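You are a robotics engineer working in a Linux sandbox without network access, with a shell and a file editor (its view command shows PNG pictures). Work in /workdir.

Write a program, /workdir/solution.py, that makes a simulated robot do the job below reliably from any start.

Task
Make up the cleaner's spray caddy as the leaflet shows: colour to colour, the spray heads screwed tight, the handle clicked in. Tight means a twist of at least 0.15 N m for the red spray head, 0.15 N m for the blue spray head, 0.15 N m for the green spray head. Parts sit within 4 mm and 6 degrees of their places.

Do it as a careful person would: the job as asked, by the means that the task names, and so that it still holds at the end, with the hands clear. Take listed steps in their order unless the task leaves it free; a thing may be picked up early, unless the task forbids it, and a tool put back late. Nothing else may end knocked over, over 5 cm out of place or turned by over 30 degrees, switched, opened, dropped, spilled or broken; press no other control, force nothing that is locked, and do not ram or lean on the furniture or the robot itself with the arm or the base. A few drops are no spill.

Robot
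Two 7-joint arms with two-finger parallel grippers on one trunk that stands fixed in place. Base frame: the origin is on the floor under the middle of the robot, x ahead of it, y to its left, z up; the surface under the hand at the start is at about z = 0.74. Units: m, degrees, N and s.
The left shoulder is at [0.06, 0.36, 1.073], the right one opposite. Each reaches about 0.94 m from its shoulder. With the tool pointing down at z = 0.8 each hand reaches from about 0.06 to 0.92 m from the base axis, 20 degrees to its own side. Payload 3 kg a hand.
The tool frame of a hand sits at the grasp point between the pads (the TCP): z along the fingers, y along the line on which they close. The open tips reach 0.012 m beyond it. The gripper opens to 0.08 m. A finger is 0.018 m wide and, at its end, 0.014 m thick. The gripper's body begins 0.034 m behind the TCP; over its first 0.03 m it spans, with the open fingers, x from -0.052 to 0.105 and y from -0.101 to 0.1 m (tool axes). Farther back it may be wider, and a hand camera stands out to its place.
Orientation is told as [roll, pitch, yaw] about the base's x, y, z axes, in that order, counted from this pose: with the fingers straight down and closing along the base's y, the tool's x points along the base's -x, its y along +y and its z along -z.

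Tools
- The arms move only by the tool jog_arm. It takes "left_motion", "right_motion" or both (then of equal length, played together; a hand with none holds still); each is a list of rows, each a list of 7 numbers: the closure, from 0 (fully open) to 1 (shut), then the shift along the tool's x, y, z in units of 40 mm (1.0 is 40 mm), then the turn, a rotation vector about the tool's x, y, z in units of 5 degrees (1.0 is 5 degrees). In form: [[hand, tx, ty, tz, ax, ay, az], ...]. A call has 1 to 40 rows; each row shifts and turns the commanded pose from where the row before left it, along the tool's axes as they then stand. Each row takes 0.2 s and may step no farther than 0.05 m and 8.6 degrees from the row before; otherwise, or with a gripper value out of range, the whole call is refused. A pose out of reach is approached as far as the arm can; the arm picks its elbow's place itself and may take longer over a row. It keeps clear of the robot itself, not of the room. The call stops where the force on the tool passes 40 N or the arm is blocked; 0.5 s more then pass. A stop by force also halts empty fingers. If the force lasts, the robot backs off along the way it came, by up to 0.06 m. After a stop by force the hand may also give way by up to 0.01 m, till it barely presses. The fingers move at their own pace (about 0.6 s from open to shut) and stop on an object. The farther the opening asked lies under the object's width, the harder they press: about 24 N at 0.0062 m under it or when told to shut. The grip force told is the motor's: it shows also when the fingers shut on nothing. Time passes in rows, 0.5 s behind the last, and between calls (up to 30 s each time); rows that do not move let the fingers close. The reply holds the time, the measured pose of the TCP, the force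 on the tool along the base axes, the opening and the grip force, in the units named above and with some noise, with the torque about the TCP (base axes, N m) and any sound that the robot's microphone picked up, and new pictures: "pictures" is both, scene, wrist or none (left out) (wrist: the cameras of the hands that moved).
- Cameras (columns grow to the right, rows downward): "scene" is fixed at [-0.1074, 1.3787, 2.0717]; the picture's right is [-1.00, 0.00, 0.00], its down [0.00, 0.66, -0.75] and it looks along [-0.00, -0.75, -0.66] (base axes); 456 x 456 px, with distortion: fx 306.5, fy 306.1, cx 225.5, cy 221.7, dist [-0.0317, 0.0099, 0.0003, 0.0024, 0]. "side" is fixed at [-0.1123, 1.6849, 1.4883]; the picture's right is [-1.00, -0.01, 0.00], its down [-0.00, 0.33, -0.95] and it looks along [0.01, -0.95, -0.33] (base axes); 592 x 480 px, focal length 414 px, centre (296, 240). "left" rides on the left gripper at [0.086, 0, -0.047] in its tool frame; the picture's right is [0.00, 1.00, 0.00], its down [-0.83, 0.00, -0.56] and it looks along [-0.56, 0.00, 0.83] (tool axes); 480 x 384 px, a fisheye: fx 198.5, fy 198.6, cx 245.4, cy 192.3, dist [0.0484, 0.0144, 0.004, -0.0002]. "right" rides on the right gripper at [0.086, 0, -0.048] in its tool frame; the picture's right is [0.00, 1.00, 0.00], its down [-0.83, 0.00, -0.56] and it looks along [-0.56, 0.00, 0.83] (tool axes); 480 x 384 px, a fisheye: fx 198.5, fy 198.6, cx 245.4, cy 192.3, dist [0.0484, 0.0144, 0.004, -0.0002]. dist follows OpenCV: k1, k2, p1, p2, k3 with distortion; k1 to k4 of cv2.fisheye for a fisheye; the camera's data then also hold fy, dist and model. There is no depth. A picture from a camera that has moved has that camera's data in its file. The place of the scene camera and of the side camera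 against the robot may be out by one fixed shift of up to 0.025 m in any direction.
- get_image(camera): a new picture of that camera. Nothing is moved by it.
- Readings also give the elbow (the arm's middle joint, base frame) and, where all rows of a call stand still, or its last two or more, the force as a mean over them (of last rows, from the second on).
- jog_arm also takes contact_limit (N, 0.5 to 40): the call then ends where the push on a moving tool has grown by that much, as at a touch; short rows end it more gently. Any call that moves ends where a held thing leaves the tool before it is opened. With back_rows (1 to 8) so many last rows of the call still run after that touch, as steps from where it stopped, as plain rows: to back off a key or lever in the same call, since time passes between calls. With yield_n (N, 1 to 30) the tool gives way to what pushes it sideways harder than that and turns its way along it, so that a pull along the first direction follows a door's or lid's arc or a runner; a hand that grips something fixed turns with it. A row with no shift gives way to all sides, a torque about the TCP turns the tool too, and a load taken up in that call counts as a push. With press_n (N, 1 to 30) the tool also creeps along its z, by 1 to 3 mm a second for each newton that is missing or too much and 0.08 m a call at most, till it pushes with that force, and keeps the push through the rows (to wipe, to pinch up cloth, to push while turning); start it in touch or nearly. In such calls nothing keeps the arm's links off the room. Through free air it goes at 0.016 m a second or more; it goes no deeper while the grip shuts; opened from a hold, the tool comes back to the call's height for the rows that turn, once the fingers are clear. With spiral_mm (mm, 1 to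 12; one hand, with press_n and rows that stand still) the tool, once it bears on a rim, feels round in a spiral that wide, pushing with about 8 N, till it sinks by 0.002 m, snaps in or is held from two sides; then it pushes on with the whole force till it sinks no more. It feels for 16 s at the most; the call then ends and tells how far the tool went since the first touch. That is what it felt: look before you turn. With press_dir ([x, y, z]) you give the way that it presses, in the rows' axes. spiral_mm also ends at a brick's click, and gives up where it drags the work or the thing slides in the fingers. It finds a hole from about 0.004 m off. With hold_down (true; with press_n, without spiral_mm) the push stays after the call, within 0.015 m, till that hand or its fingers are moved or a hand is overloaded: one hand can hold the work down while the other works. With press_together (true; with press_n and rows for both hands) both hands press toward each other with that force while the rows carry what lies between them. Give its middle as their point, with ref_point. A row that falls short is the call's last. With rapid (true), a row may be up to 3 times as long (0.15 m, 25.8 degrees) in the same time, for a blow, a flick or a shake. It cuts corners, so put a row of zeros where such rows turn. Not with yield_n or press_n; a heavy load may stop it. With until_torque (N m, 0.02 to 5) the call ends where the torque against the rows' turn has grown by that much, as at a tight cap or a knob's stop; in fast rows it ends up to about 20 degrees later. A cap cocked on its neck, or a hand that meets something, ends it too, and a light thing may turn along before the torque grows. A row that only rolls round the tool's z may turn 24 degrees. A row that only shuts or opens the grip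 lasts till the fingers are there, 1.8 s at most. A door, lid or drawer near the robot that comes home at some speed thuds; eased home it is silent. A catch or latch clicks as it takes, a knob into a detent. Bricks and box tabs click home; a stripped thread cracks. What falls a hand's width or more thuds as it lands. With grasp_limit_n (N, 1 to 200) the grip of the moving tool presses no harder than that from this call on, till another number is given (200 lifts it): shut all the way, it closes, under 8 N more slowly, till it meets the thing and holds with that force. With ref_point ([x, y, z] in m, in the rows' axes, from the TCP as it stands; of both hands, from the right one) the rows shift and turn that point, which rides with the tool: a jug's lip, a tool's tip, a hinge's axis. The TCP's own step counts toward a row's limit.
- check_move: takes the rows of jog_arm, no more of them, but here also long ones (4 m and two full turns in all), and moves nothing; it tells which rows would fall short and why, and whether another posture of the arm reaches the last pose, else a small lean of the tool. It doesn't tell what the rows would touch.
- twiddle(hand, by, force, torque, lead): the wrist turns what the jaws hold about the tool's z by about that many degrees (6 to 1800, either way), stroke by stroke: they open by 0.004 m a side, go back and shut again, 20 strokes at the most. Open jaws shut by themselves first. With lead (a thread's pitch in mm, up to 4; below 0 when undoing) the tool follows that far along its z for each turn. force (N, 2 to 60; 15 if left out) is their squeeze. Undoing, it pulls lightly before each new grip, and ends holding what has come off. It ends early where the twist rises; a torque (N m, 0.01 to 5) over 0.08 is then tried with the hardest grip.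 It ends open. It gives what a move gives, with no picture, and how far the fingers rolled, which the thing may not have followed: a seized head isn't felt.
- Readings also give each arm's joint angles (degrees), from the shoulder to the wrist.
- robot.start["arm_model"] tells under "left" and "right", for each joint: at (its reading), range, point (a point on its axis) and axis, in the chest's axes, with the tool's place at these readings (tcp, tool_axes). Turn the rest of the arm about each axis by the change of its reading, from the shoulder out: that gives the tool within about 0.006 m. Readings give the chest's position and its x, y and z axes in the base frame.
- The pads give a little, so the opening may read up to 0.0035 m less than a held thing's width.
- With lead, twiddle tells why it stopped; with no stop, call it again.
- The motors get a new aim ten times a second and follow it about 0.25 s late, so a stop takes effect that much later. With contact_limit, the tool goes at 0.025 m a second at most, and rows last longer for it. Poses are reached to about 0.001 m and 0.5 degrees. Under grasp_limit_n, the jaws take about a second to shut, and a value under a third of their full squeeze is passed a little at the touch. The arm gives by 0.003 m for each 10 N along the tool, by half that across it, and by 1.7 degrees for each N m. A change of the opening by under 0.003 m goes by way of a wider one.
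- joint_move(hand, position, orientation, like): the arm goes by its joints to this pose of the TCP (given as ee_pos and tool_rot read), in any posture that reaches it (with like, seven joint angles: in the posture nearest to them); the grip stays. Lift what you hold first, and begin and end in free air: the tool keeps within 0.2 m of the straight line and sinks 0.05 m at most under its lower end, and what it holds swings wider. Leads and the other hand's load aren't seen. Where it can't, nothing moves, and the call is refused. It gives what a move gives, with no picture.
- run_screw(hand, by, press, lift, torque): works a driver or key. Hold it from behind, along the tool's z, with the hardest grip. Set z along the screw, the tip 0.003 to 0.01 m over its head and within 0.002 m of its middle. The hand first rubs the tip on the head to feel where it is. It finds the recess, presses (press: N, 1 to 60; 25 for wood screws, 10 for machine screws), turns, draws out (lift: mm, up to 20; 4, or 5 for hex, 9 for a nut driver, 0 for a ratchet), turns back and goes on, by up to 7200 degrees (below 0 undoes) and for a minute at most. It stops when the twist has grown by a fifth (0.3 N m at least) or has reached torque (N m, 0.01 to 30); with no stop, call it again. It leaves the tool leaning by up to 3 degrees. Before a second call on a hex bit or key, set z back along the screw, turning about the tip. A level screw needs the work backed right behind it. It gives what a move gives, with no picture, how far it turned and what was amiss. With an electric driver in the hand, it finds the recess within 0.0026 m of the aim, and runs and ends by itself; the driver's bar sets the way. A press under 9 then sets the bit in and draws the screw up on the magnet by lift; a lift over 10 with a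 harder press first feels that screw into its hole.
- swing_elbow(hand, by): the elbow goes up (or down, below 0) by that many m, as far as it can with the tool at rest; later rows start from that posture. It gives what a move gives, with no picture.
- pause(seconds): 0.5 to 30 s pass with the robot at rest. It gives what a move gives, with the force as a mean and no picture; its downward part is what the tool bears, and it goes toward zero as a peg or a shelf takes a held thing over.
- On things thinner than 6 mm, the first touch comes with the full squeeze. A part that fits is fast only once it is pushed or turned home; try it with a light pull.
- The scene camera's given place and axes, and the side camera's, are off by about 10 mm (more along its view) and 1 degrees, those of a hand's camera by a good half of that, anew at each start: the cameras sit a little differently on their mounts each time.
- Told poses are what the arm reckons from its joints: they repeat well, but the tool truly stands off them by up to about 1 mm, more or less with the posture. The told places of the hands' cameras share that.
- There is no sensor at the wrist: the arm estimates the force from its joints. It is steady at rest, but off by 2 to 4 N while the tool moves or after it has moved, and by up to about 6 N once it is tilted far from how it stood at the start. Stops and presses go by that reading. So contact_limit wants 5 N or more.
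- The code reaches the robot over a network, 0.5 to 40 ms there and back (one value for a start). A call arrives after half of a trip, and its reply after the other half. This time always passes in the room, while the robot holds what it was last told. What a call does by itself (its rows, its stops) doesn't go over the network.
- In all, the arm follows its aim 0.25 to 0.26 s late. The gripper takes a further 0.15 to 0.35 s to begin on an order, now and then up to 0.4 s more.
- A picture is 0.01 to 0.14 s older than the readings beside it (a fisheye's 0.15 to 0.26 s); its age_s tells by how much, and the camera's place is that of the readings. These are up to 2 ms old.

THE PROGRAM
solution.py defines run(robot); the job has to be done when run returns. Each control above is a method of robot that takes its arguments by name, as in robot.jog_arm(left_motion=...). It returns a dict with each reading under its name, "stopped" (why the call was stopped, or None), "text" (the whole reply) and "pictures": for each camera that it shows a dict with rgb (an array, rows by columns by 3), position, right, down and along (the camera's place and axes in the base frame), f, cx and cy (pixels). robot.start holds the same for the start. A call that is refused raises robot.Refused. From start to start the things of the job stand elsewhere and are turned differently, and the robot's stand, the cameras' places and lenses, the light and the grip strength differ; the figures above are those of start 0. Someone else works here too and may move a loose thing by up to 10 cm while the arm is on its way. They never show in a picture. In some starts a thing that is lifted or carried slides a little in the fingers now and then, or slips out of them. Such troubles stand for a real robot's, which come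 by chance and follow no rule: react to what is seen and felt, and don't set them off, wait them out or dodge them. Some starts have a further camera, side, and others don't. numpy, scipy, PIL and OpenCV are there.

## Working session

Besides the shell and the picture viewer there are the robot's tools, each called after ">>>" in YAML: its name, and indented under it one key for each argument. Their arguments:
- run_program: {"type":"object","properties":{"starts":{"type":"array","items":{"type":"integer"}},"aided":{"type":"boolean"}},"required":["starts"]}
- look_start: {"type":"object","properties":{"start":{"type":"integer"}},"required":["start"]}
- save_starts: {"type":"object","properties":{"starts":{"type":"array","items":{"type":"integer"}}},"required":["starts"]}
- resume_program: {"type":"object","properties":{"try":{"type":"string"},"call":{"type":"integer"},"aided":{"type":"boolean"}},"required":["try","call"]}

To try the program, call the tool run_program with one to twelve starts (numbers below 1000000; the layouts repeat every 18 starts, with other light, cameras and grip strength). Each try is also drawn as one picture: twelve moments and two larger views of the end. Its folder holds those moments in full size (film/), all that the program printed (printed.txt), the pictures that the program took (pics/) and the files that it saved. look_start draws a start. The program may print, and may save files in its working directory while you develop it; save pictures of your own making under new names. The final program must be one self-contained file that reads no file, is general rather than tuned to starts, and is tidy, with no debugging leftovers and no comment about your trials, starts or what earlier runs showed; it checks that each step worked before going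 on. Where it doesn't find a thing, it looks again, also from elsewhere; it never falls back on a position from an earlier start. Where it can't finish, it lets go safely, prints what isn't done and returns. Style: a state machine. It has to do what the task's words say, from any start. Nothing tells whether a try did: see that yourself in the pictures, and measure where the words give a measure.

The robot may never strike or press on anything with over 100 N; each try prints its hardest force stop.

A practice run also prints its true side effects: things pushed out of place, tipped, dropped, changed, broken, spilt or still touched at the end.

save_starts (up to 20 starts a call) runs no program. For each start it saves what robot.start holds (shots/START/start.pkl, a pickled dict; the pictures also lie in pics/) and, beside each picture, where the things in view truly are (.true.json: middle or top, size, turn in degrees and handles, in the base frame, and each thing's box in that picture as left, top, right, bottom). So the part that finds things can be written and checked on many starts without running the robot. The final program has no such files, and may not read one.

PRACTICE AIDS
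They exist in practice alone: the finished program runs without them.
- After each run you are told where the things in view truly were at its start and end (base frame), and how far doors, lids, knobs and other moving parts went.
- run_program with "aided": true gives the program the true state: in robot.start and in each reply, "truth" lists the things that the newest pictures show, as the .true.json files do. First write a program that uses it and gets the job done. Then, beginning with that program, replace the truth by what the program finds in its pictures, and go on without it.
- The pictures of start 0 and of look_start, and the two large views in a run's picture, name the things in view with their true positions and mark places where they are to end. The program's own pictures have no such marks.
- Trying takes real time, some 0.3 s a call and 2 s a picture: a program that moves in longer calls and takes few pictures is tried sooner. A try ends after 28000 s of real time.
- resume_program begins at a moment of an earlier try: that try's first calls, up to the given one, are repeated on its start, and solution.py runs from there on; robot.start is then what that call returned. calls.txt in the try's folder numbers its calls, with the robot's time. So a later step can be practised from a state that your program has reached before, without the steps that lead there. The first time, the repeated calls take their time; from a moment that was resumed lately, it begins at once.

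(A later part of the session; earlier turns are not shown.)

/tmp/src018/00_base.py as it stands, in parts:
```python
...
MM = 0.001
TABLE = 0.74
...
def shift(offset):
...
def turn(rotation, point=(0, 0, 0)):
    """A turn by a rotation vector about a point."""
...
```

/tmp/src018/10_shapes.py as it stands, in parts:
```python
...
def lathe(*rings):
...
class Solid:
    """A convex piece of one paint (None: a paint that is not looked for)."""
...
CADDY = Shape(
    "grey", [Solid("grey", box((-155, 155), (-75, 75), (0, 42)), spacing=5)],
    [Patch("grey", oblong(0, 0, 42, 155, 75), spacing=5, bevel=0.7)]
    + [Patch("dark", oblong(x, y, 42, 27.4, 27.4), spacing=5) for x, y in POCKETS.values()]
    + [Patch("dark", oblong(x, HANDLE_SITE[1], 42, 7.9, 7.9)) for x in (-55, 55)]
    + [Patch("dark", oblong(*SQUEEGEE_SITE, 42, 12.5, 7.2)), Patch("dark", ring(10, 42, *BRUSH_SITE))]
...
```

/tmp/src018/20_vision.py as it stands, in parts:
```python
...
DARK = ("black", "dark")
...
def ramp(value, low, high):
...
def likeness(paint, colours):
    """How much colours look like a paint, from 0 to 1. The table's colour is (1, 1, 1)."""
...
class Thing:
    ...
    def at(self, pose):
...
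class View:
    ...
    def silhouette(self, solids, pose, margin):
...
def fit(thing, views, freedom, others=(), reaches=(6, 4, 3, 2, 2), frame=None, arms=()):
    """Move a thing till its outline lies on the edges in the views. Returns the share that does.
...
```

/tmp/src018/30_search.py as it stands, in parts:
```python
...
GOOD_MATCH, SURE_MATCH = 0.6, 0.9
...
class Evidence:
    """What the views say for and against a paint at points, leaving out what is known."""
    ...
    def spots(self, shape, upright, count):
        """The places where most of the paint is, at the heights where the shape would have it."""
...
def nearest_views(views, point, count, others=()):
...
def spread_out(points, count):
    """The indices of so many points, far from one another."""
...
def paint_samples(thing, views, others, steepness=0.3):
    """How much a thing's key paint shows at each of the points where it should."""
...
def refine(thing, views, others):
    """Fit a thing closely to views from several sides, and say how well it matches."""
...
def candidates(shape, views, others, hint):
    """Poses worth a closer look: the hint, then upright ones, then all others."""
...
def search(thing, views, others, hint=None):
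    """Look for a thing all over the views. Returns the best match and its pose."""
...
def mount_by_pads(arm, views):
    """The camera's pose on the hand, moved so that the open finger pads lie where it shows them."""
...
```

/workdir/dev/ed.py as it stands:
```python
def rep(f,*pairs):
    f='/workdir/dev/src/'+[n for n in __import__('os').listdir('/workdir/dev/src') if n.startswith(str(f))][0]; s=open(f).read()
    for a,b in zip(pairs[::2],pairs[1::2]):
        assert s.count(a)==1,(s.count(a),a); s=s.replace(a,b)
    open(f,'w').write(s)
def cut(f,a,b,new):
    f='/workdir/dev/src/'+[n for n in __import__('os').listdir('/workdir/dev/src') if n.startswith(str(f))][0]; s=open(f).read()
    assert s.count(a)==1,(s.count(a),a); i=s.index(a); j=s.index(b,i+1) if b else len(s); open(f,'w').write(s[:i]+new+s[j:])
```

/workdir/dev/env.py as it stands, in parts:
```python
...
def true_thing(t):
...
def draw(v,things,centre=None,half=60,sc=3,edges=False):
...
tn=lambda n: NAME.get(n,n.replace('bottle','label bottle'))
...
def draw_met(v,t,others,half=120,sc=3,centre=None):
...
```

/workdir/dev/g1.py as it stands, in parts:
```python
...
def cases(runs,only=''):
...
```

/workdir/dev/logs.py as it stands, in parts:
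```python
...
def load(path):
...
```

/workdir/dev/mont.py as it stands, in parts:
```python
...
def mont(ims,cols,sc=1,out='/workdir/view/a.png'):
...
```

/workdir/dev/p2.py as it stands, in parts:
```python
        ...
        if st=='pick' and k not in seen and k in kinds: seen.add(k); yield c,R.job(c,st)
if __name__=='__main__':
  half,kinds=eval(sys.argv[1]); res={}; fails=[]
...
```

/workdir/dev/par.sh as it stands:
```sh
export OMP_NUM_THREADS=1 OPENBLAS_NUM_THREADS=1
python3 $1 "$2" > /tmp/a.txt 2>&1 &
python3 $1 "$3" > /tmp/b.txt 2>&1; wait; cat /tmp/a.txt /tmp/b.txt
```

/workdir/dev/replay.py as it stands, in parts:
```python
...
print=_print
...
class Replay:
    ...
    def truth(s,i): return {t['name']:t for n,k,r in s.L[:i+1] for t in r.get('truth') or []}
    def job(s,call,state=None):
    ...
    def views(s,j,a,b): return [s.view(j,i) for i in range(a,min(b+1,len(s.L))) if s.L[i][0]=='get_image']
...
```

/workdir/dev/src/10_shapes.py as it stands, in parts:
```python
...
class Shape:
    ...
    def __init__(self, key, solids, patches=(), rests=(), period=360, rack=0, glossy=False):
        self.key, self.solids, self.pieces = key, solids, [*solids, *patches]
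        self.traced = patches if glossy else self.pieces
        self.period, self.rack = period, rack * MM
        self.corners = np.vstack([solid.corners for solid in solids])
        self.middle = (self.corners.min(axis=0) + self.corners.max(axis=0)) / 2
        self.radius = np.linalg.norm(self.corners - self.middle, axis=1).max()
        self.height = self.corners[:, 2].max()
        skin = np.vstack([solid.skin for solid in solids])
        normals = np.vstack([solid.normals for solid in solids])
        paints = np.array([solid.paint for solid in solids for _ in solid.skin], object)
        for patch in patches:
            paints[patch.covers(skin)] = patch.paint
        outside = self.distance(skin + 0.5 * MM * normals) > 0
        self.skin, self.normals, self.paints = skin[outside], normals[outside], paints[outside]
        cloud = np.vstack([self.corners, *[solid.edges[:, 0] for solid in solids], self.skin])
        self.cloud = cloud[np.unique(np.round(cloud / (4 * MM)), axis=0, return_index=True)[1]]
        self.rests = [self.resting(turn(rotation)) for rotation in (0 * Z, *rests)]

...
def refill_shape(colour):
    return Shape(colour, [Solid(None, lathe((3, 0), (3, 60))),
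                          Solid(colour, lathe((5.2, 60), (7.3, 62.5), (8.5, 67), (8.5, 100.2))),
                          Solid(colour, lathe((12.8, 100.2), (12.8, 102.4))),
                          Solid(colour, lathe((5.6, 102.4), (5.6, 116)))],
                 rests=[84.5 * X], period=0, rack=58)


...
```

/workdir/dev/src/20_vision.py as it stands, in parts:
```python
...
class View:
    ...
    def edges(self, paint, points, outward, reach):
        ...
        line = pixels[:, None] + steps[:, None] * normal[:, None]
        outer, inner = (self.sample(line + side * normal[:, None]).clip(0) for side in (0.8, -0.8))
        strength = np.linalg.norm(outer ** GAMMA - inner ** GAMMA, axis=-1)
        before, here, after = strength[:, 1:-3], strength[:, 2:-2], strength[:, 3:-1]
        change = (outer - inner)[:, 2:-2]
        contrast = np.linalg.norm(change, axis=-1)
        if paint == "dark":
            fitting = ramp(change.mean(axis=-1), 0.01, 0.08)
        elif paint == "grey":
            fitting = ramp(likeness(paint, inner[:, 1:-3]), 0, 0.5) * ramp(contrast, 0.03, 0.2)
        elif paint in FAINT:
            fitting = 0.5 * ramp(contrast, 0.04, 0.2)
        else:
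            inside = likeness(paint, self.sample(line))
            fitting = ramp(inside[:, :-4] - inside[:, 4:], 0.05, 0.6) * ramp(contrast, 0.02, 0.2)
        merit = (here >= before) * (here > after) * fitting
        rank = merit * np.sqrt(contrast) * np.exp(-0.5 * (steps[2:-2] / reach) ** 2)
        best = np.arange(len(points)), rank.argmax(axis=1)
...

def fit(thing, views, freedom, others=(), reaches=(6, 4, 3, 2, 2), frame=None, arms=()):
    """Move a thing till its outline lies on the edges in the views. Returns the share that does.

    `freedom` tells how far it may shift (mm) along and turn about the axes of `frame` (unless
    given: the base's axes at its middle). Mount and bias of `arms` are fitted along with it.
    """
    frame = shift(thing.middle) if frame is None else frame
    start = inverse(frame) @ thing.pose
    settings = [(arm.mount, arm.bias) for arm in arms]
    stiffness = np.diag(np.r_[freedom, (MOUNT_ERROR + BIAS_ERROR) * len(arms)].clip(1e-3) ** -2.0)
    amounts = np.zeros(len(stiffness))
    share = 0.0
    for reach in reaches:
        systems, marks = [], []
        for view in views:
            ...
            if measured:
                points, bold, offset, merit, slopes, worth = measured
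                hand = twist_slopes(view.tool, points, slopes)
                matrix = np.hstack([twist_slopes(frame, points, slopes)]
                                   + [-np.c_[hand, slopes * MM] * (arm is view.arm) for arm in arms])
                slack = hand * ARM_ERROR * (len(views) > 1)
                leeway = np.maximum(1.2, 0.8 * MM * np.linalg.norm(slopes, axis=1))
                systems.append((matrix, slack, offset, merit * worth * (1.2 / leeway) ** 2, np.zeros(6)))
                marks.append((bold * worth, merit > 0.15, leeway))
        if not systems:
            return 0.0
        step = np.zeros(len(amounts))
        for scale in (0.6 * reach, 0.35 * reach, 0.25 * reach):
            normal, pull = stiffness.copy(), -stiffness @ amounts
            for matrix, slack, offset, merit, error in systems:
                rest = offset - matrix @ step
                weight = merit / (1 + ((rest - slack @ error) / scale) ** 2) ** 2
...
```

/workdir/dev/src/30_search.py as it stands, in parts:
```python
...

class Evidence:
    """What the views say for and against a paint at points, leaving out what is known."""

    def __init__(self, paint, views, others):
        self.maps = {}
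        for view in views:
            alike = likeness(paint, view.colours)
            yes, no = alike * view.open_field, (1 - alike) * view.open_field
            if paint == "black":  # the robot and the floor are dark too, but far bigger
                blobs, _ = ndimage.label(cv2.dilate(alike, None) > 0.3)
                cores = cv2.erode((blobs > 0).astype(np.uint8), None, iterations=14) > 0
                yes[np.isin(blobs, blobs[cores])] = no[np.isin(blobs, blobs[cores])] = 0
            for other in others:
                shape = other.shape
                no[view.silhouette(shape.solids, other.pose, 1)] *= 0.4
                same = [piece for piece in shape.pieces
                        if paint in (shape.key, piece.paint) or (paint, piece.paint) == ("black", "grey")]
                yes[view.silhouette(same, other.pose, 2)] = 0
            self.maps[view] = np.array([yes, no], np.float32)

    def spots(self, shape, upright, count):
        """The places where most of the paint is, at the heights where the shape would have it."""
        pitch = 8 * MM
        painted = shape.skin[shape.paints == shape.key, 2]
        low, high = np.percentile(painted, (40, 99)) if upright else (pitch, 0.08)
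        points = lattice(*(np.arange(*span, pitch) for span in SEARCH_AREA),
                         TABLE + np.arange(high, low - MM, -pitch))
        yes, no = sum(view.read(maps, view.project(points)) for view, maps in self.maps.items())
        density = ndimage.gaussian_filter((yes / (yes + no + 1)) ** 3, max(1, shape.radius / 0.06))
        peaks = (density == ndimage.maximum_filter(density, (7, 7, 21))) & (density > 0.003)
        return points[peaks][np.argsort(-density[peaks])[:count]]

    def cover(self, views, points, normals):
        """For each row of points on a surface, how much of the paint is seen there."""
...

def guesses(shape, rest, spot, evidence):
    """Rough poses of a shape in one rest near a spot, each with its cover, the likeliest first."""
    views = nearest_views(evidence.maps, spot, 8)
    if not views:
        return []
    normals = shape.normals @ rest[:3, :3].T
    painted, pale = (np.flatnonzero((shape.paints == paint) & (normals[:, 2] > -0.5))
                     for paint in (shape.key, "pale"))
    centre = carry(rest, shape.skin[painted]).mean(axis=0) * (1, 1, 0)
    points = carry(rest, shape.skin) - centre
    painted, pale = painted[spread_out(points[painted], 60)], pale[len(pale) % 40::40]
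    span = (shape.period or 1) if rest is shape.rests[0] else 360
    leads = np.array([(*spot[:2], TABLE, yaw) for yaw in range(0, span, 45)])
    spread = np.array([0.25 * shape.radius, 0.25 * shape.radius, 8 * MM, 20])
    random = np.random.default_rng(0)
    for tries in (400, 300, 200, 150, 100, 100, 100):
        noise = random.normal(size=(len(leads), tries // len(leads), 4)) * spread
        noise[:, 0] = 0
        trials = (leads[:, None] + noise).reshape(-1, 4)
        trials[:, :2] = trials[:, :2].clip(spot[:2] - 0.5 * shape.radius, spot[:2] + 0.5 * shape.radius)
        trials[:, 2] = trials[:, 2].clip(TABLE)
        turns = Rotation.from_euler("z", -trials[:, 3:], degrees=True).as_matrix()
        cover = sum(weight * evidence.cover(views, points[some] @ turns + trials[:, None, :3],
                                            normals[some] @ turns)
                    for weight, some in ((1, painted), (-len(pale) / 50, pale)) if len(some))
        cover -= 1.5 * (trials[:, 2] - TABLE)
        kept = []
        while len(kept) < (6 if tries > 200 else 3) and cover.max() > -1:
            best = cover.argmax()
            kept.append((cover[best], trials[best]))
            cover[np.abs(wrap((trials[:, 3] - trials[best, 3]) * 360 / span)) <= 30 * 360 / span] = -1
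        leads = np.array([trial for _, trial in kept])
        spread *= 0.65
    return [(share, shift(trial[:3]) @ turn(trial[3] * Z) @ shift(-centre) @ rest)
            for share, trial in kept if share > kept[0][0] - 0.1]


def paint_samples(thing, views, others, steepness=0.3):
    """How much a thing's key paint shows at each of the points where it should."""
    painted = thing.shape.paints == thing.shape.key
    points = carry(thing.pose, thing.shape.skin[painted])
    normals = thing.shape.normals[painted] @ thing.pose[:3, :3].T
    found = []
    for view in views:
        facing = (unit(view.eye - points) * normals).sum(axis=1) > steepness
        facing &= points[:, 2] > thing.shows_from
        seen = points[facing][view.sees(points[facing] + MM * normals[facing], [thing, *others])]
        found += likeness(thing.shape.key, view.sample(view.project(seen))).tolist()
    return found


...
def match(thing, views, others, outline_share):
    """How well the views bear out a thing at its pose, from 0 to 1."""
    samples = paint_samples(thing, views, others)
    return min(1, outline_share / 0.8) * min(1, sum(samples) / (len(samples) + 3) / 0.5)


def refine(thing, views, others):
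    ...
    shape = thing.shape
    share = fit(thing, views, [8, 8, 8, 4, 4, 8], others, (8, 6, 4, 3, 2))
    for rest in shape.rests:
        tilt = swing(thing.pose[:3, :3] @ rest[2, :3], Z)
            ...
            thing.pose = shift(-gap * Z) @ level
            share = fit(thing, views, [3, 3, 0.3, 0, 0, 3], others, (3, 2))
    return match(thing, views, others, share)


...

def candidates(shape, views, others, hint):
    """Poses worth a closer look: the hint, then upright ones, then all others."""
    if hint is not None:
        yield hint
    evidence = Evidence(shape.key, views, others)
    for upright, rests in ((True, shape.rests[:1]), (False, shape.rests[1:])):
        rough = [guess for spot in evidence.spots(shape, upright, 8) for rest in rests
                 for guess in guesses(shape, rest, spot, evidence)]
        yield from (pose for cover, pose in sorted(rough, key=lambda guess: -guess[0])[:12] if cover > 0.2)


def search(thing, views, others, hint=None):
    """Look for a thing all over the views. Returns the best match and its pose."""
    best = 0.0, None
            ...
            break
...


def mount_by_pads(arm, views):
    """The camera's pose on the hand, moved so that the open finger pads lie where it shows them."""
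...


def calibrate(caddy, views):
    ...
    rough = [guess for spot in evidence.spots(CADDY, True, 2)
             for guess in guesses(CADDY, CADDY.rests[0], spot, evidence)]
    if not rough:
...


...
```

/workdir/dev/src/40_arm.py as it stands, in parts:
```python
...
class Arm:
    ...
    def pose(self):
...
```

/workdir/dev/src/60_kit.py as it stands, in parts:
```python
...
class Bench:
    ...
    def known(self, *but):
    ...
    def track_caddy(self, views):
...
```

>>> run_program:
  starts: [19,22,26,35,39]
  aided: true

```text
start 19: the program ran to its end; ended at 577 s after 300 calls; force stops 0; side effects: none; picture: runs/020_start19/film.png
truly, at the start (base frame, m): spray caddy middle [0.536, 0.05, 0.761], turned 47.0 degrees; red label bottle middle [0.658, 0.281, 0.806], turned 75.0 degrees; red refill middle [0.722, -0.175, 0.803], turned -90.0 degrees; blue label bottle middle [0.769, 0.206, 0.806], turned -170.0 degrees; blue refill middle [0.592, -0.175, 0.803], turned -90.0 degrees; green label bottle middle [0.523, 0.368, 0.806], turned 27.0 degrees; green refill middle [0.658, -0.175, 0.803], turned -90.0 degrees; keyboard brush middle [0.787, -0.175, 0.81], turned -90.0 degrees; small yellow squeegee middle [0.8, -0.26, 0.801], turned 0.0 degrees; red spray head middle [0.674, 0.423, 0.769], turned 70.0 degrees; blue spray head middle [0.797, 0.437, 0.769], turned -91.0 degrees; green spray head middle [0.791, 0.088, 0.769], turned -8.0 degrees; black carrying handle middle [0.645, -0.26, 0.817], turned 0.0 degrees; thumb nut middle [0.625, 0.49, 0.748], turned 90.0 degrees; thumb nut middle [0.685, 0.49, 0.748], turned 90.0 degrees; white charger middle [0.64, 0.57, 0.775], turned 0.0 degrees
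truly, at the end (base frame, m): spray caddy middle [0.536, 0.05, 0.761], turned 47.0 degrees; red label bottle middle [0.658, 0.281, 0.806], turned 75.0 degrees; red refill middle [0.723, -0.176, 0.803], turned -102.0 degrees; blue label bottle middle [0.767, 0.204, 0.806], turned -170.0 degrees; blue refill middle [0.592, -0.175, 0.803], turned -90.0 degrees; green label bottle middle [0.523, 0.368, 0.806], turned 27.0 degrees; green refill middle [0.587, 0.141, 0.791], turned -42.0 degrees; keyboard brush middle [0.787, -0.176, 0.81], turned -88.0 degrees; small yellow squeegee middle [0.789, -0.26, 0.813], turned 0.0 degrees; red spray head middle [0.655, 0.368, 0.777], turned 70.0 degrees; blue spray head middle [0.759, 0.366, 0.777], turned -67.0 degrees; green spray head middle [0.791, 0.088, 0.769], turned -8.0 degrees; black carrying handle middle [0.578, -0.08, 0.812], turned 25.0 degrees; leaflet middle [0.977, 0.087, 0.873], turned -91.0 degrees; thumb nut middle [0.625, 0.49, 0.748], turned 90.0 degrees; thumb nut middle [0.685, 0.49, 0.748], turned 90.0 degrees

start 22: the program ran to its end; ended at 594 s after 305 calls; force stops 0; side effects: none; picture: runs/020_start22/film.png
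truly, at the start (base frame, m): spray caddy middle [0.591, -0.014, 0.761], turned -89.0 degrees; red label bottle middle [0.48, 0.186, 0.806], turned 174.0 degrees; red refill middle [0.672, -0.225, 0.803], turned -90.0 degrees; blue label bottle middle [0.461, 0.087, 0.806], turned -22.0 degrees; blue refill middle [0.542, -0.225, 0.803], turned -90.0 degrees; green label bottle middle [0.642, 0.208, 0.806], turned -128.0 degrees; green refill middle [0.608, -0.225, 0.803], turned -90.0 degrees; keyboard brush middle [0.737, -0.225, 0.81], turned -90.0 degrees; small yellow squeegee middle [0.75, -0.31, 0.801], turned 0.0 degrees; red spray head middle [0.725, 0.061, 0.769], turned 180.0 degrees; blue spray head middle [0.84, 0.31, 0.769], turned 94.0 degrees; green spray head middle [0.733, 0.146, 0.769], turned 88.0 degrees; black carrying handle middle [0.595, -0.31, 0.817], turned 0.0 degrees; leaflet middle [0.915, -0.014, 0.873], turned -88.0 degrees; yellow network insert middle [0.695, 0.44, 0.755], turned -90.0 degrees; thumb nut middle [0.635, 0.44, 0.748], turned 90.0 degrees
truly, at the end (base frame, m): spray caddy middle [0.591, -0.014, 0.761], turned -89.0 degrees; red label bottle middle [0.421, 0.263, 0.766], turned -168.0 degrees; red refill middle [0.625, -0.013, 0.791], turned -50.0 degrees; blue label bottle middle [0.461, 0.087, 0.806], turned -22.0 degrees; blue refill middle [0.542, -0.225, 0.803], turned -90.0 degrees; green label bottle middle [0.6, 0.087, 0.848], turned -163.0 degrees; green refill middle [0.616, -0.184, 0.749], turned -120.0 degrees; keyboard brush middle [0.722, -0.171, 0.805], turned -80.0 degrees; small yellow squeegee middle [0.681, -0.264, 0.769], turned 59.0 degrees; red spray head middle [0.648, 0.092, 0.803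], turned -158.0 degrees; blue spray head middle [0.84, 0.31, 0.769], turned 94.0 degrees; green spray head middle [0.789, 0.039, 0.769], turned 5.0 degrees; black carrying handle middle [0.831, 0.16, 0.798], turned 4.0 degrees; leaflet middle [0.915, -0.014, 0.873], turned -88.0 degrees; white charger middle [0.59, 0.52, 0.775], turned 0.0 degrees; thumb nut middle [0.575, 0.44, 0.748], turned 90.0 degrees

start 26: the program ran to its end; ended at 571 s after 297 calls; force stops 0; side effects: none; picture: runs/020_start26/film.png
truly, at the start (base frame, m): spray caddy middle [0.7, -0.083, 0.761], turned -92.0 degrees; red label bottle middle [0.848, -0.1, 0.806], turned -98.0 degrees; red refill middle [0.772, -0.325, 0.803], turned -90.0 degrees; blue label bottle middle [0.84, -0.189, 0.806], turned 26.0 degrees; blue refill middle [0.642, -0.325, 0.803], turned -90.0 degrees; green label bottle middle [0.765, 0.136, 0.806], turned -165.0 degrees; green refill middle [0.708, -0.325, 0.803], turned -90.0 degrees; keyboard brush middle [0.838, -0.325, 0.81], turned -90.0 degrees; small yellow squeegee middle [0.85, -0.41, 0.801], turned 0.0 degrees; red spray head middle [0.555, 0.057, 0.769], turned 133.0 degrees; blue spray head middle [0.86, 0.112, 0.769], turned 160.0 degrees; green spray head middle [0.574, 0.145, 0.769], turned 93.0 degrees; black carrying handle middle [0.695, -0.41, 0.817], turned 0.0 degrees; thumb nut middle [0.675, 0.34, 0.748], turned 90.0 degrees
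truly, at the end (base frame, m): spray caddy middle [0.7, -0.083, 0.761], turned -92.0 degrees; red label bottle middle [0.755, -0.036, 0.848], turned -96.0 degrees; red refill middle [0.76, -0.27, 0.749], turned -104.0 degrees; blue label bottle middle [0.84, -0.189, 0.806], turned 26.0 degrees; blue refill middle [0.645, -0.309, 0.799], turned 174.0 degrees; green label bottle middle [0.726, 0.031, 0.848], turned -143.0 degrees; green refill middle [0.707, -0.325, 0.803], turned -86.0 degrees; keyboard brush middle [0.837, -0.324, 0.81], turned -89.0 degrees; small yellow squeegee middle [0.784, -0.251, 0.796], turned -67.0 degrees; red spray head middle [0.555, 0.057, 0.769], turned 133.0 degrees; blue spray head middle [0.873, 0.15, 0.772], turned 161.0 degrees; green spray head middle [0.574, 0.144, 0.769], turned 93.0 degrees; black carrying handle middle [0.724, -0.164, 0.854], turned 64.0 degrees; leaflet middle [1.023, -0.107, 0.873], turned -90.0 degrees

start 35: the program ran to its end; ended at 569 s after 299 calls; force stops 0; side effects: none; picture: runs/020_start35/film.png
truly, at the start (base frame, m): spray caddy middle [0.653, -0.031, 0.761], turned -83.0 degrees; red label bottle middle [0.49, 0.072, 0.806], turned 144.0 degrees; red refill middle [0.723, -0.225, 0.803], turned -90.0 degrees; blue label bottle middle [0.781, 0.222, 0.806], turned -97.0 degrees; blue refill middle [0.593, -0.225, 0.803], turned -90.0 degrees; green label bottle middle [0.544, 0.209, 0.806], turned -12.0 degrees; green refill middle [0.658, -0.225, 0.803], turned -90.0 degrees; keyboard brush middle [0.788, -0.225, 0.81], turned -90.0 degrees; small yellow squeegee middle [0.8, -0.31, 0.801], turned 0.0 degrees; red spray head middle [0.699, 0.382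, 0.769], turned 66.0 degrees; blue spray head middle [0.648, 0.197, 0.769], turned -126.0 degrees; green spray head middle [0.787, -0.018, 0.769], turned 175.0 degrees; black carrying handle middle [0.645, -0.31, 0.817], turned 0.0 degrees; thumb nut middle [0.625, 0.44, 0.748], turned 90.0 degrees; white charger middle [0.64, 0.52, 0.775], turned 0.0 degrees; thumb nut middle [0.685, 0.44, 0.748], turned 90.0 degrees
truly, at the end (base frame, m): spray caddy middle [0.653, -0.031, 0.761], turned -83.0 degrees; red label bottle middle [0.489, 0.071, 0.806], turned 144.0 degrees; red refill middle [0.723, -0.224, 0.803], turned -89.0 degrees; blue label bottle middle [0.781, 0.222, 0.806], turned -97.0 degrees; blue refill middle [0.51, -0.197, 0.749], turned -86.0 degrees; green label bottle middle [0.544, 0.209, 0.806], turned -12.0 degrees; green refill middle [0.666, -0.151, 0.79], turned -37.0 degrees; keyboard brush middle [0.79, -0.12, 0.772], turned 65.0 degrees; small yellow squeegee middle [0.799, -0.255, 0.746], turned -85.0 degrees; red spray head middle [0.619, 0.402, 0.761], turned 79.0 degrees; blue spray head middle [0.64, 0.204, 0.769], turned -122.0 degrees; green spray head middle [0.81, 0.034, 0.769], turned 8.0 degrees; black carrying handle middle [0.673, -0.089, 0.854], turned 73.0 degrees; white charger middle [0.64, 0.52, 0.775], turned 0.0 degrees; thumb nut middle [0.625, 0.441, 0.748], turned 91.0 degrees; leaflet middle [0.944, -0.048, 0.873], turned -86.0 degrees

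start 39: the program ran to its end; ended at 552 s after 291 calls; force stops 0; side effects: none; picture: runs/020_start39/film.png
truly, at the start (base frame, m): spray caddy middle [0.684, -0.02, 0.761], turned -91.0 degrees; red label bottle middle [0.603, 0.207, 0.806], turned -165.0 degrees; red refill middle [0.723, -0.225, 0.803], turned -90.0 degrees; blue label bottle middle [0.814, 0.025, 0.806], turned 102.0 degrees; blue refill middle [0.593, -0.225, 0.803], turned -90.0 degrees; green label bottle middle [0.482, 0.062, 0.806], turned -19.0 degrees; green refill middle [0.658, -0.225, 0.803], turned -90.0 degrees; keyboard brush middle [0.788, -0.225, 0.81], turned -90.0 degrees; small yellow squeegee middle [0.8, -0.31, 0.801], turned 0.0 degrees; red spray head middle [0.501, 0.33, 0.769], turned 163.0 degrees; blue spray head middle [0.513, 0.225, 0.769], turned 7.0 degrees; green spray head middle [0.723, 0.203, 0.769], turned 81.0 degrees; black carrying handle middle [0.645, -0.31, 0.817], turned 0.0 degrees; thumb nut middle [0.625, 0.44, 0.748], turned 90.0 degrees; thumb nut middle [0.685, 0.44, 0.748], turned 90.0 degrees; white charger middle [0.64, 0.52, 0.775], turned 0.0 degrees
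truly, at the end (base frame, m): spray caddy middle [0.684, -0.02, 0.761], turned -91.0 degrees; red label bottle middle [0.603, 0.208, 0.806], turned -165.0 degrees; red refill middle [0.723, -0.225, 0.803], turned -90.0 degrees; blue label bottle middle [0.814, 0.025, 0.806], turned 102.0 degrees; blue refill middle [0.481, -0.176, 0.749], turned 90.0 degrees; green label bottle middle [0.571, 0.023, 0.791], turned -1.0 degrees; green refill middle [0.586, -0.136, 0.773], turned -110.0 degrees; keyboard brush middle [0.782, -0.177, 0.805], turned -86.0 degrees; small yellow squeegee middle [0.828, -0.259, 0.746], turned -81.0 degrees; red spray head middle [0.501, 0.33, 0.769], turned 163.0 degrees; blue spray head middle [0.513, 0.225, 0.769], turned 7.0 degrees; green spray head middle [0.723, 0.203, 0.769], turned 81.0 degrees; black carrying handle middle [0.644, -0.31, 0.817], turned 0.0 degrees; white charger middle [0.64, 0.52, 0.775], turned 0.0 degrees; thumb nut middle [0.625, 0.44, 0.748], turned 90.0 degrees
```

```bash
cd /workdir/dev; export OMP_NUM_THREADS=1 OPENBLAS_NUM_THREADS=1; cat > f0.py <<'E'
"""fallen parts of the mass-drop runs: cases(runs) yields run, job, part, survey views, near views, truth"""
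from replay import *
RUNS=['019_start24','019_start27','020_start19','020_start22','020_start26','020_start35','020_start39']
def fallen(runs):
    for run in runs:
        R=Replay(run); M=pickle.load(open(f'/workdir/runs/{run}/marks.pkl','rb')); c=max(k[0] for k in R.S if k[1]=='survey'); j=R.job(c,'survey'); T=R.truth(len(R.L)); b=j.bench
        V=R.views(j,c,min(a for a,_,_ in M.values())-1); b.track_caddy(V); ks=[]
        for k,p in enumerate(b.parts):
            u=T[tn(p.name)]; p.pose=None
            if u['tilt']<3: p.pose=true_thing(u).pose
            elif k in M: ks.append(k)
        for k in ks: yield run,j,b.parts[k],V,R.views(j,M[k][0],M[k][1]-1),T[tn(b.parts[k].name)]
if __name__=='__main__':
    ims=[]
    for run,j,p,V,N,u in fallen(RUNS):
        im=draw(N[2],[],np.array(u['centre']),85,1.2); cv2.putText(im,f"{run[9:]} {p.name[-8:]} {u['tilt']}",(2,14),0,.5,(255,0,255),1); ims.append(im)
    mont(ims,7); print(len(ims))
E
python3 f0.py
```

```text
25
```

View /workdir/view/a.png

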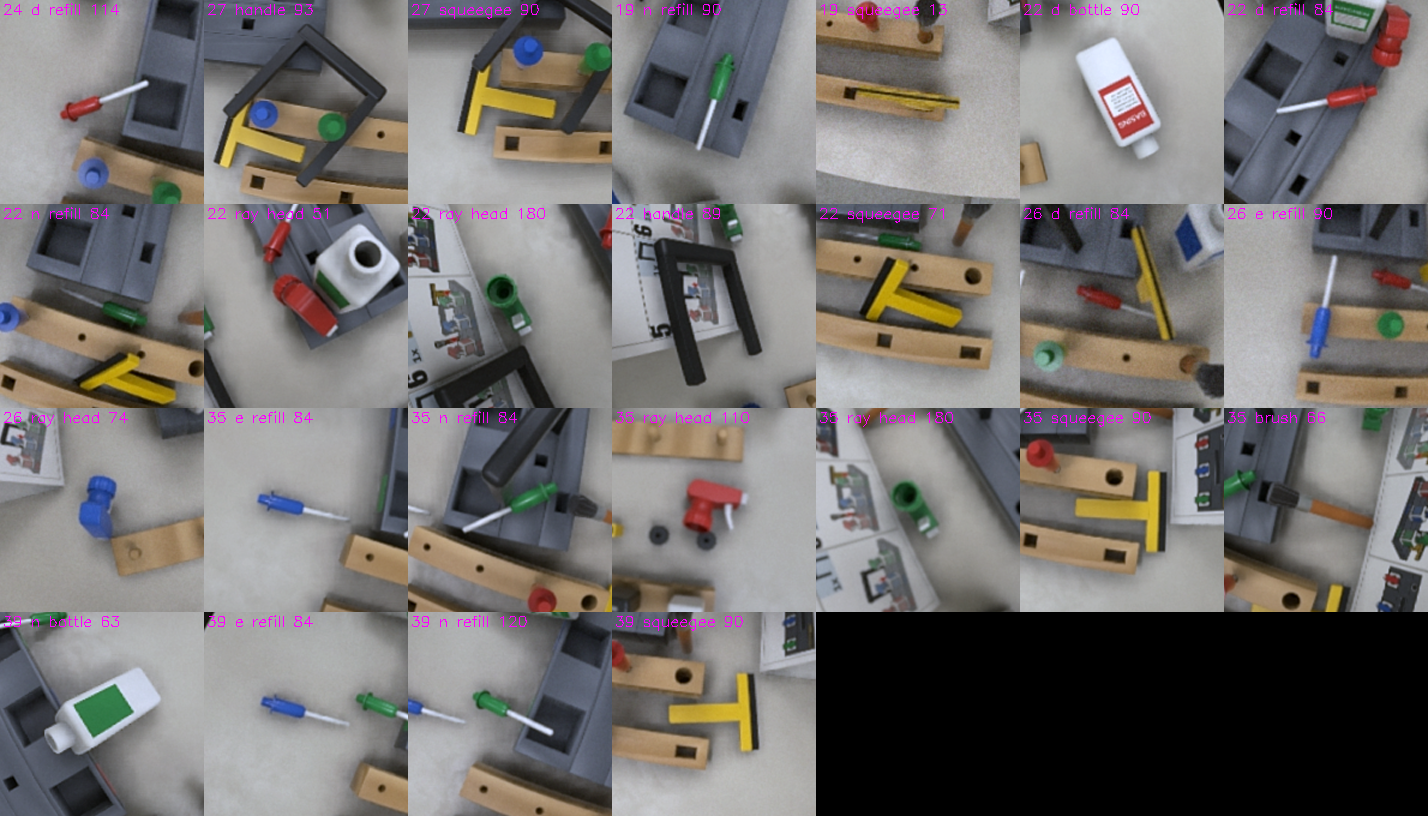

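```bash
cd /workdir/dev; export OMP_NUM_THREADS=1 OPENBLAS_NUM_THREADS=1; python3 - <<'E'
from ed import *
cut(30,'class Evidence:','    def spots(','''class Evidence:
    """What the views say for and against a paint at points, leaving out what is known."""

    def __init__(self, paint, views, others=()):
        self.maps = {}
        for view in views:
            alike = likeness(paint, view.colours)
            yes, no = alike * view.open_field, (1 - alike) * view.open_field
            for other in others:
                shape = other.shape
                whole = view.silhouette(shape.solids, other.pose, 2)
                no[whole] *= 0.4
                same = [piece for piece in shape.pieces
                        if piece.paint == paint or {piece.paint, paint} == set(DARK)]
                explained = whole if shape.key == paint else view.silhouette(same, other.pose, 2)
                if shape.glossy and paint in DARK:  # its sides look black
                    explained |= whole & ~view.silhouette(shape.traced[:1], other.pose, 0)
                yes[explained] = alike[explained] = 0
            if paint in DARK:  # the robot and the floor are dark too, but far bigger
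                blobs, _ = ndimage.label(cv2.dilate(alike, None) > 0.3)
                cores = cv2.erode((blobs > 0).astype(np.uint8), None, iterations=14)
                big = np.isin(blobs, blobs[cores > 0]) & (cv2.dilate(cores, None, iterations=40) > 0)
                yes[big] = no[big] = 0
            self.maps[view] = np.array([yes, no], np.float32)

''')
cut(30,'def guesses(','def paint_samples','''def guesses(shape, rest, spot, evidence):
    """Rough poses of a shape near a spot, each with its cover, the likeliest first.

    The shape is in the given rest or, with None, turned anyhow. `evidence` is by paint.
    """
    views = nearest_views(evidence[shape.key].maps, spot, 8)
    if not views:
        return []
    random = np.random.default_rng(0)
    centre = shape.skin[shape.paints == shape.key].mean(axis=0)
    showing = np.ones(len(shape.skin), bool) if rest is None else shape.normals @ rest[2, :3] > -0.5
    samples = {}
    for paint in evidence:
        some = np.flatnonzero(showing & (shape.paints == paint))
        samples[paint] = some[spread_out(shape.skin[some], 50 if paint == shape.key else min(30, len(some) // 8))]
    if rest is None:
        turns, places, effort = Rotation.random(3000, random), np.tile(spot, (3000, 1)), 8
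    else:
        turns = Rotation.from_matrix([(turn(yaw * Z) @ rest)[:3, :3] for yaw in range(0, 360, 45)] * 2)
        places, effort = np.repeat([spot * (1, 1, 0), spot], 8, axis=0), 1
    spread = np.array([0.25 * shape.radius] * 2 + ([0.015, 25, 25, 25] if rest is None else [0.008, 0, 0, 20]))
    for tries, count in ((400, 6), (300, 6), (200, 4), (150, 3), (100, 3), (100, 3), (100, 3)):
        leads = np.arange(tries * effort) % len(places)
        noise = random.normal(size=(len(leads), 6)) * spread
        noise[:min(len(places), 6 * effort)] = 0
        turns = Rotation.from_rotvec(noise[:, 3:], degrees=True) * turns[leads]
        axes = turns.as_matrix().swapaxes(1, 2)
        places = (places[leads] + noise[:, :3]).clip((spot - 0.7 * shape.radius) * (1, 1, 0), spot + 0.7 * shape.radius)
        lowest = TABLE - (axes[..., 2] @ (shape.corners - centre).T).min(axis=1)
        places[:, 2] = places[:, 2].clip(lowest)
        cover = np.average([evidence[paint].cover(views, (shape.skin[some] - centre) @ axes + places[:, None],
                                                  shape.normals[some] @ axes) for paint, some in samples.items()],
                           axis=0, weights=[len(some) for some in samples.values()])
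        cover -= 1.5 * (places[:, 2] - lowest).clip(0, 0.03)
        kept = distinct(turns, cover, shape.period, count * effort)
        turns, places, cover = turns[kept], places[kept], cover[kept]
        spread *= 0.65
    return [(share, shift(place) @ turn(rotation) @ shift(-centre))
            for share, place, rotation in zip(cover[:8], places, turns.as_rotvec(degrees=True))
            if share > cover[0] - 0.1]


''')
rep(30,'''def guesses(''','''def distinct(turns, merit, period, count):
    """The indices of the best turns, no two of which leave a shape of this period looking alike."""
    merit, kept, span = merit.copy(), [], period or 1
    while len(kept) < count and merit.max() > -np.inf:
        kept.append(merit.argmax())
        x, y, z, w = (turns[kept[-1]].inv() * turns).as_quat().T
        spin = (2 * np.degrees(np.arctan2(z, w)) + span / 2) % span - span / 2
        merit[(np.hypot(x, y) < 0.2) & (np.abs(spin) < 30)] = -np.inf
    return kept


def guesses(''','else (pitch, 0.08)','else (pitch, 0.11)',
'''    share = fit(thing, views, [8, 8, 8, 4, 4, 8], others, (8, 6, 4, 3, 2))
''','''    share = fit(thing, views, [8, 8, 8, 8, 8, 8], others, (8, 6, 5, 4, 3, 2))
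''')
cut(30,'def candidates(','def search(','''def candidates(shape, views, others, hint):
    """Poses worth a closer look: the hint, then upright ones, lying ones and all others."""
    if hint is not None:
        yield hint
    evidence = {paint: Evidence(paint, views, others if paint == shape.key else ())
                for paint in dict.fromkeys(shape.paints) if paint}
    for rests, upright, count in ((shape.rests[:1], True, 8), (shape.rests[1:], False, 8), ([None], False, 3)):
        rough = [guess for spot in evidence[shape.key].spots(shape, upright, count) for rest in rests
                 for guess in guesses(shape, rest, spot, evidence)]
        yield from (pose for cover, pose in sorted(rough, key=lambda guess: -guess[0])[:12] if cover > 0.2)


''')
rep(30,'guesses(CADDY, CADDY.rests[0], spot, evidence)]','guesses(CADDY, CADDY.rests[0], spot, {CADDY.key: evidence})]')
rep(10,'''        self.traced = patches if glossy else self.pieces
''','''        self.glossy, self.traced = glossy, patches if glossy else self.pieces
''','[Solid(None, lathe((3, 0), (3, 60)))','[Solid("pale", lathe((3, 0), (3, 60)))')
E
cat > f1.py <<'E'
from f0 import *
def real(run):
    R=Replay(run); keys=sorted(R.S)
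    for n,(c,st) in enumerate(keys):
        if st=='survey' and c:
            end=min([k for k,_ in keys if k>c]+[len(R.L)-1]); j=R.job(c,st); p=j.part; u=R.truth(end)[tn(p.name)]
            if end-c<30 or u['tilt']<3: continue
            p.pose=None; V=R.views(j,c,end); j.bench.track_caddy(V); yield run,j,p,V,[],u; return
def allcases(h):
    yield from fallen(RUNS[h::2])
    for run in ['018_start29','017_start16','018_start25','017_start14','017_start15','018_start23','018_start33','017_start10'][h::2]: yield from real(run)
if __name__=='__main__':
  h,only=eval(sys.argv[1]); out={}
  for run,j,p,V,N,u in allcases(h):
    if only and not any(o in f'{run[9:]} {p.name}' for o in only): continue
    s=f"{run[9:]} {p.name[-14:]:14} {u['tilt']:3}"; P=None
    for vs in (V,V+N)[:1+bool(N)]:
        t0=time.time(); sc,P=search(p,vs,j.bench.known(p),P)
        s+=f" | {sc:.2f} {np.linalg.norm(p.at(P).middle-u['centre'])/MM:5.1f} {p.at(P).lean:3.0f} {time.time()-t0:2.0f}s" if P is not None else ' | none'
    print(s,flush=True); out[run,p.name]=P
  if not only: pickle.dump(out,open(f'/tmp/found{h}.pkl','wb'))
E
timeout 570 sh par.sh f1.py "0,()" "1,()"
```

```text
24 red refill     114 | 1.00   1.4 113  4s | 1.00   1.3 114  0s
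19 green refill    90 | 0.99   0.8  89  2s | 0.95   0.9  89  0s
19 squeegee        13 | 1.00   1.4  13  1s | 1.00   0.5  14  0s
26 red refill      84 | 0.97   1.2  84  4s | 0.97   1.2  84  0s
26 blue refill     90 | 0.99   0.5  90  4s | 1.00   0.3  90  0s
26 lue spray head  74 | 1.00   1.4  75 12s | 1.00   1.0  74  0s
39 green bottle    63 | 1.00   1.1  63  7s | 1.00   0.8  63  0s
39 blue refill     84 | 1.00   0.6  84  1s | 1.00   0.6  84  0s
39 green refill   120 | 0.95   5.0 114  2s | 1.00   1.1 120  0s
39 squeegee        90 | 0.91   1.0  90  2s | 1.00   0.9  90  0s
29 handle          88 | 0.62  13.6  89  9s
25 squeegee        84 | 1.00   1.2  84  6s
15 een spray head  97 | 1.00   0.7  97  4s
33 lue spray head 180 | 1.00   0.7 180  2s
27 handle          93 | 0.89   0.5  93 14s | 0.85   0.6  93 16s
27 squeegee        90 | 0.84   0.8  90 10s | 0.99   0.9  90  0s
22 red bottle      90 | 0.97  19.5  90  3s | 1.00  19.3  90  0s
22 red refill      84 | 1.00   0.5  84  1s | 1.00   0.4  84  0s
22 green refill    84 | 0.70   0.6  84  7s | 0.87   0.6  85  7s
22 red spray head  51 | 0.75   4.6 138  7s | 1.00   0.3  51  8s
22 een spray head 180 | 1.00   0.5 180  4s | 1.00   0.5 180  0s
22 handle          89 | 0.90   1.4  89  6s | 0.98   0.6  89  0s
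22 squeegee        71 | 0.90   0.5  72  4s | 1.00   0.5  71  0s
35 blue refill     84 | 1.00   0.9  84  2s | 1.00   0.7  84  0s
35 green refill    84 | 0.98   1.6  86  2s | 0.92   0.9  85  0s
35 red spray head 110 | 1.00   1.5 109  2s | 1.00   1.3 109  0s
35 een spray head 180 | 1.00   0.7 180  3s | 1.00   0.6 180  0s
35 squeegee        90 | 0.64   1.8  90  5s | 0.84   1.5  90  5s
35 brush           66 | 0.98   1.7  66  2s | 0.98   1.4  66  0s
16 squeegee        90 | 0.71   1.5  92  6s
23 lue spray head  97 | 1.00   0.7  97  3s
```

```bash
cd /workdir/dev; export OMP_NUM_THREADS=1 OPENBLAS_NUM_THREADS=1; cat > f2.py <<'E'
from f1 import *
for run,j,p,V,N,u in real('018_start29'):
    O=j.bench.known(p); sc,P=search(p,V,O); t=p.at(P); print(sc,(t.middle-u['centre'])/MM,u)
    vs=nearest_views(V,t.middle,3); E=Evidence('black',vs,O); ims=[draw_met(v,t,O,110,1.8) for v in vs]
    for v in vs:
        v.colours=np.dstack([*E.maps[v],0*E.maps[v][0]]); ims.append(draw(v,[],t.middle,110,1.8))
    mont(ims,3)
E
python3 f2.py
```

```text
0.6219847253978613 [-3.84 13.04  0.52] {'name': 'black carrying handle', 'centre': [0.554, -0.042, 0.789], 'size': [0.128, 0.018, 0.144], 'yaw': 18.0, 'tilt': 88, 'foot_top_z': [0.778, 0.801]}
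```

View /workdir/view/a.png

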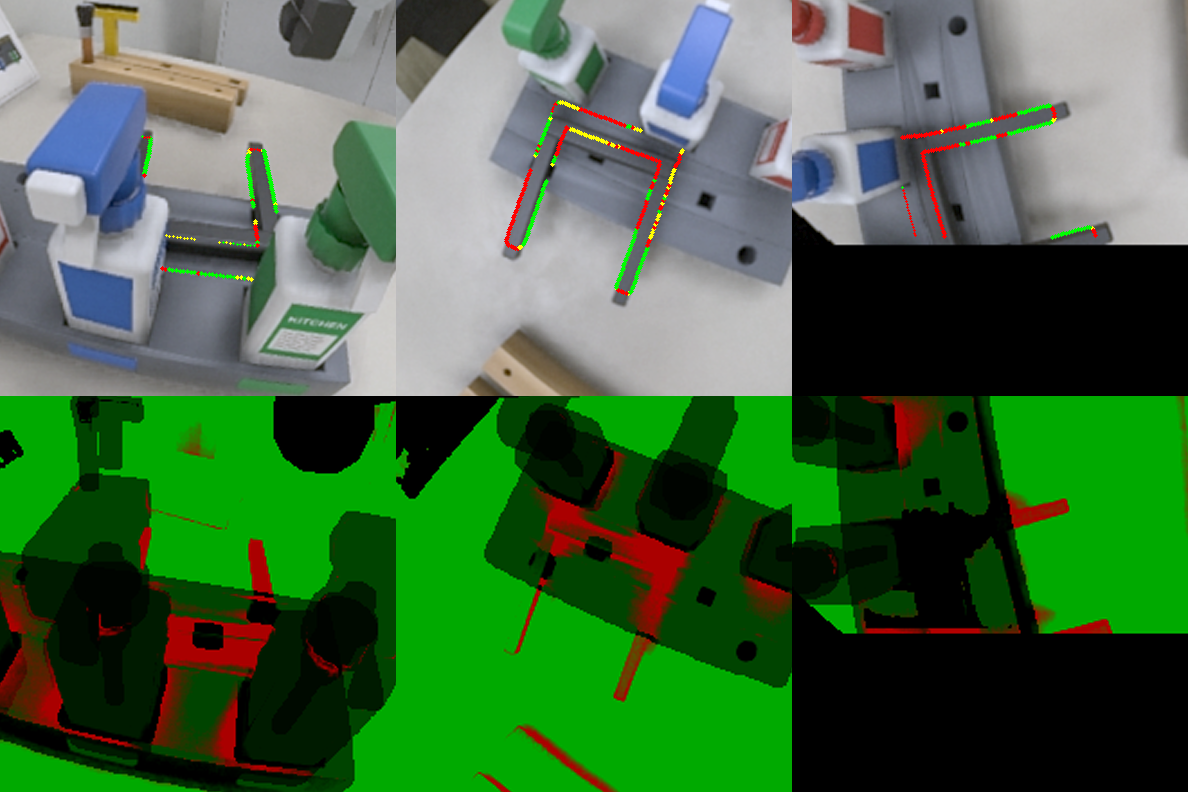

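```bash
cd /workdir/dev; export OMP_NUM_THREADS=1 OPENBLAS_NUM_THREADS=1; python3 - <<'E'
from ed import *
rep(20,'''        elif paint == "grey":
''','''        elif paint == "black":
            fitting = ramp(change.mean(axis=-1), 0.01, 0.12) * likeness(paint, 0.7 * inner[:, 1:-3])
        elif paint == "grey":
''','''frame=None, arms=()):''','''frame=None, arms=(), faint=0.0):''',
'''are fitted along with it.
''','''are fitted along with it.
    `faint` is how much the faint parts of the outline count in the share.
''','marks.append((bold * worth,','marks.append((bold.clip(faint) * worth,')
cut(30,'def candidates(','def mount_by_pads(','''def candidates(shape, views, others, hint):
    """Batches of poses worth a closer look: the hint, upright ones, lying ones and all others."""
    if hint is not None and hint[2, 2] > 0.9:
        yield [hint]
    evidence = {paint: Evidence(paint, views, others if paint == shape.key else ())
                for paint in dict.fromkeys(shape.paints) if paint}

    def likeliest(rests, upright, count):
        rough = [guess for spot in evidence[shape.key].spots(shape, upright, count) for rest in rests
                 for guess in guesses(shape, rest, spot, evidence)]
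        return [pose for cover, pose in sorted(rough, key=lambda guess: -guess[0])[:12] if cover > 0.2]

    yield from ([pose] for pose in likeliest(shape.rests[:1], True, 8))
    yield likeliest(shape.rests[1:], False, 8) + [hint] * (hint is not None)
    yield likeliest([None], False, 3)


def search(thing, views, others, hint=None):
    """Look for a thing all over the views. Returns the best match and its pose."""

    def best_of(poses, best):
        for trial in map(thing.at, poses):
            near = nearest_views(views, trial.middle, 6, others)
            score = refine(trial, near, others) if len(near) > 1 else 0.0
            best = (score, trial.pose) if score > best[0] else best
        return best

    found = 0.0, None
    for batch in candidates(thing.shape, views, others, hint):
        found = best_of(batch, found)
        if found[0] > SURE_MATCH:
            break
    if found[1] is not None and (found[0] < SURE_MATCH or found[1][2, 2] < 0.99):
        found = best_of([found[1] @ shift(0.01 * way) for way in (X, -X, Y, -Y, Z, -Z)], found)
    return found


''')
rep(30,'''from 0 to 1."""
    samples = paint_samples(thing, views, others)
    return min(1, outline_share / 0.8) *''','''from 0 to a little over 1."""
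    samples = paint_samples(thing, views, others)
    return outline_share / 0.8 *''','others, (8, 6, 5, 4, 3, 2))','others, (8, 6, 5, 4, 3, 2), faint=0.3)','others, (3, 2))','others, (3, 2), faint=0.3)')
E
timeout 570 sh par.sh f1.py "0,()" "1,()"
```

```text
24 red refill     114 | 1.09   3.1 115  4s | 1.13   1.3 114  5s
19 green refill    90 | 1.00   0.8  89  3s | 0.96   0.9  89  4s
19 squeegee        13 | 1.09   1.5  13  2s | 1.07   0.5  14  1s
26 red refill      84 | 1.01   1.4  84  5s | 1.00   1.4  84  5s
26 blue refill     90 | 1.01   0.9  91  3s | 1.05   0.2  90  4s
26 lue spray head  74 | 1.14   1.3  75 10s | 1.14   0.9  74  6s
39 green bottle    63 | 1.12   1.1  63 10s | 1.13   1.0  63  6s
39 blue refill     84 | 1.14   0.6  84  3s | 1.14   0.6  84  3s
39 green refill   120 | 1.15   1.4 120  4s | 1.15   1.3 120  4s
39 squeegee        90 | 0.92   1.2  90  4s | 1.03   0.9  90  3s
29 handle          88 | 1.07   0.9  88 10s
25 squeegee        84 | 1.13   1.3  83  8s
15 een spray head  97 | 1.05   0.6  97  9s
33 lue spray head 180 | 1.06   0.7 180  7s
27 handle          93 | 1.05   0.6  93  7s | 1.03   0.7  93  7s
27 squeegee        90 | 0.92   0.9  90  9s | 1.00   1.1  90  4s
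22 red bottle      90 | 1.02   0.3  90  5s | 1.11   0.1  90  5s
22 red refill      84 | 1.06   0.5  84  4s | 1.07   0.4  83  4s
22 green refill    84 | 0.89   0.7  84  8s | 0.89   0.6  85  8s
22 red spray head  51 | 0.65   4.6 138  8s | 1.14   0.1  51  8s
22 een spray head 180 | 1.05   0.5 180  7s | 1.04   0.5 180  7s
22 handle          89 | 1.09   1.4  89  8s | 1.14   0.6  89  6s
22 squeegee        71 | 0.97   0.5  72  6s | 1.06   0.4  71  4s
35 blue refill     84 | 1.11   0.9  84  3s | 1.12   0.6  84  4s
35 green refill    84 | 1.02   0.9  84  5s | 0.94   1.0  85  5s
35 red spray head 110 | 1.08   1.3 110  5s | 1.09   1.3 109  6s
35 een spray head 180 | 1.05   0.7 180  6s | 1.00   0.6 180  6s
35 squeegee        90 | 0.66   1.6  90  7s | 0.85   1.5  90  6s
35 brush           66 | 1.07   1.7  66  5s | 1.08   1.0  66  5s
16 squeegee        90 | 0.73   1.2  91  8s
23 lue spray head  97 | 1.04   0.7  97  7s
```

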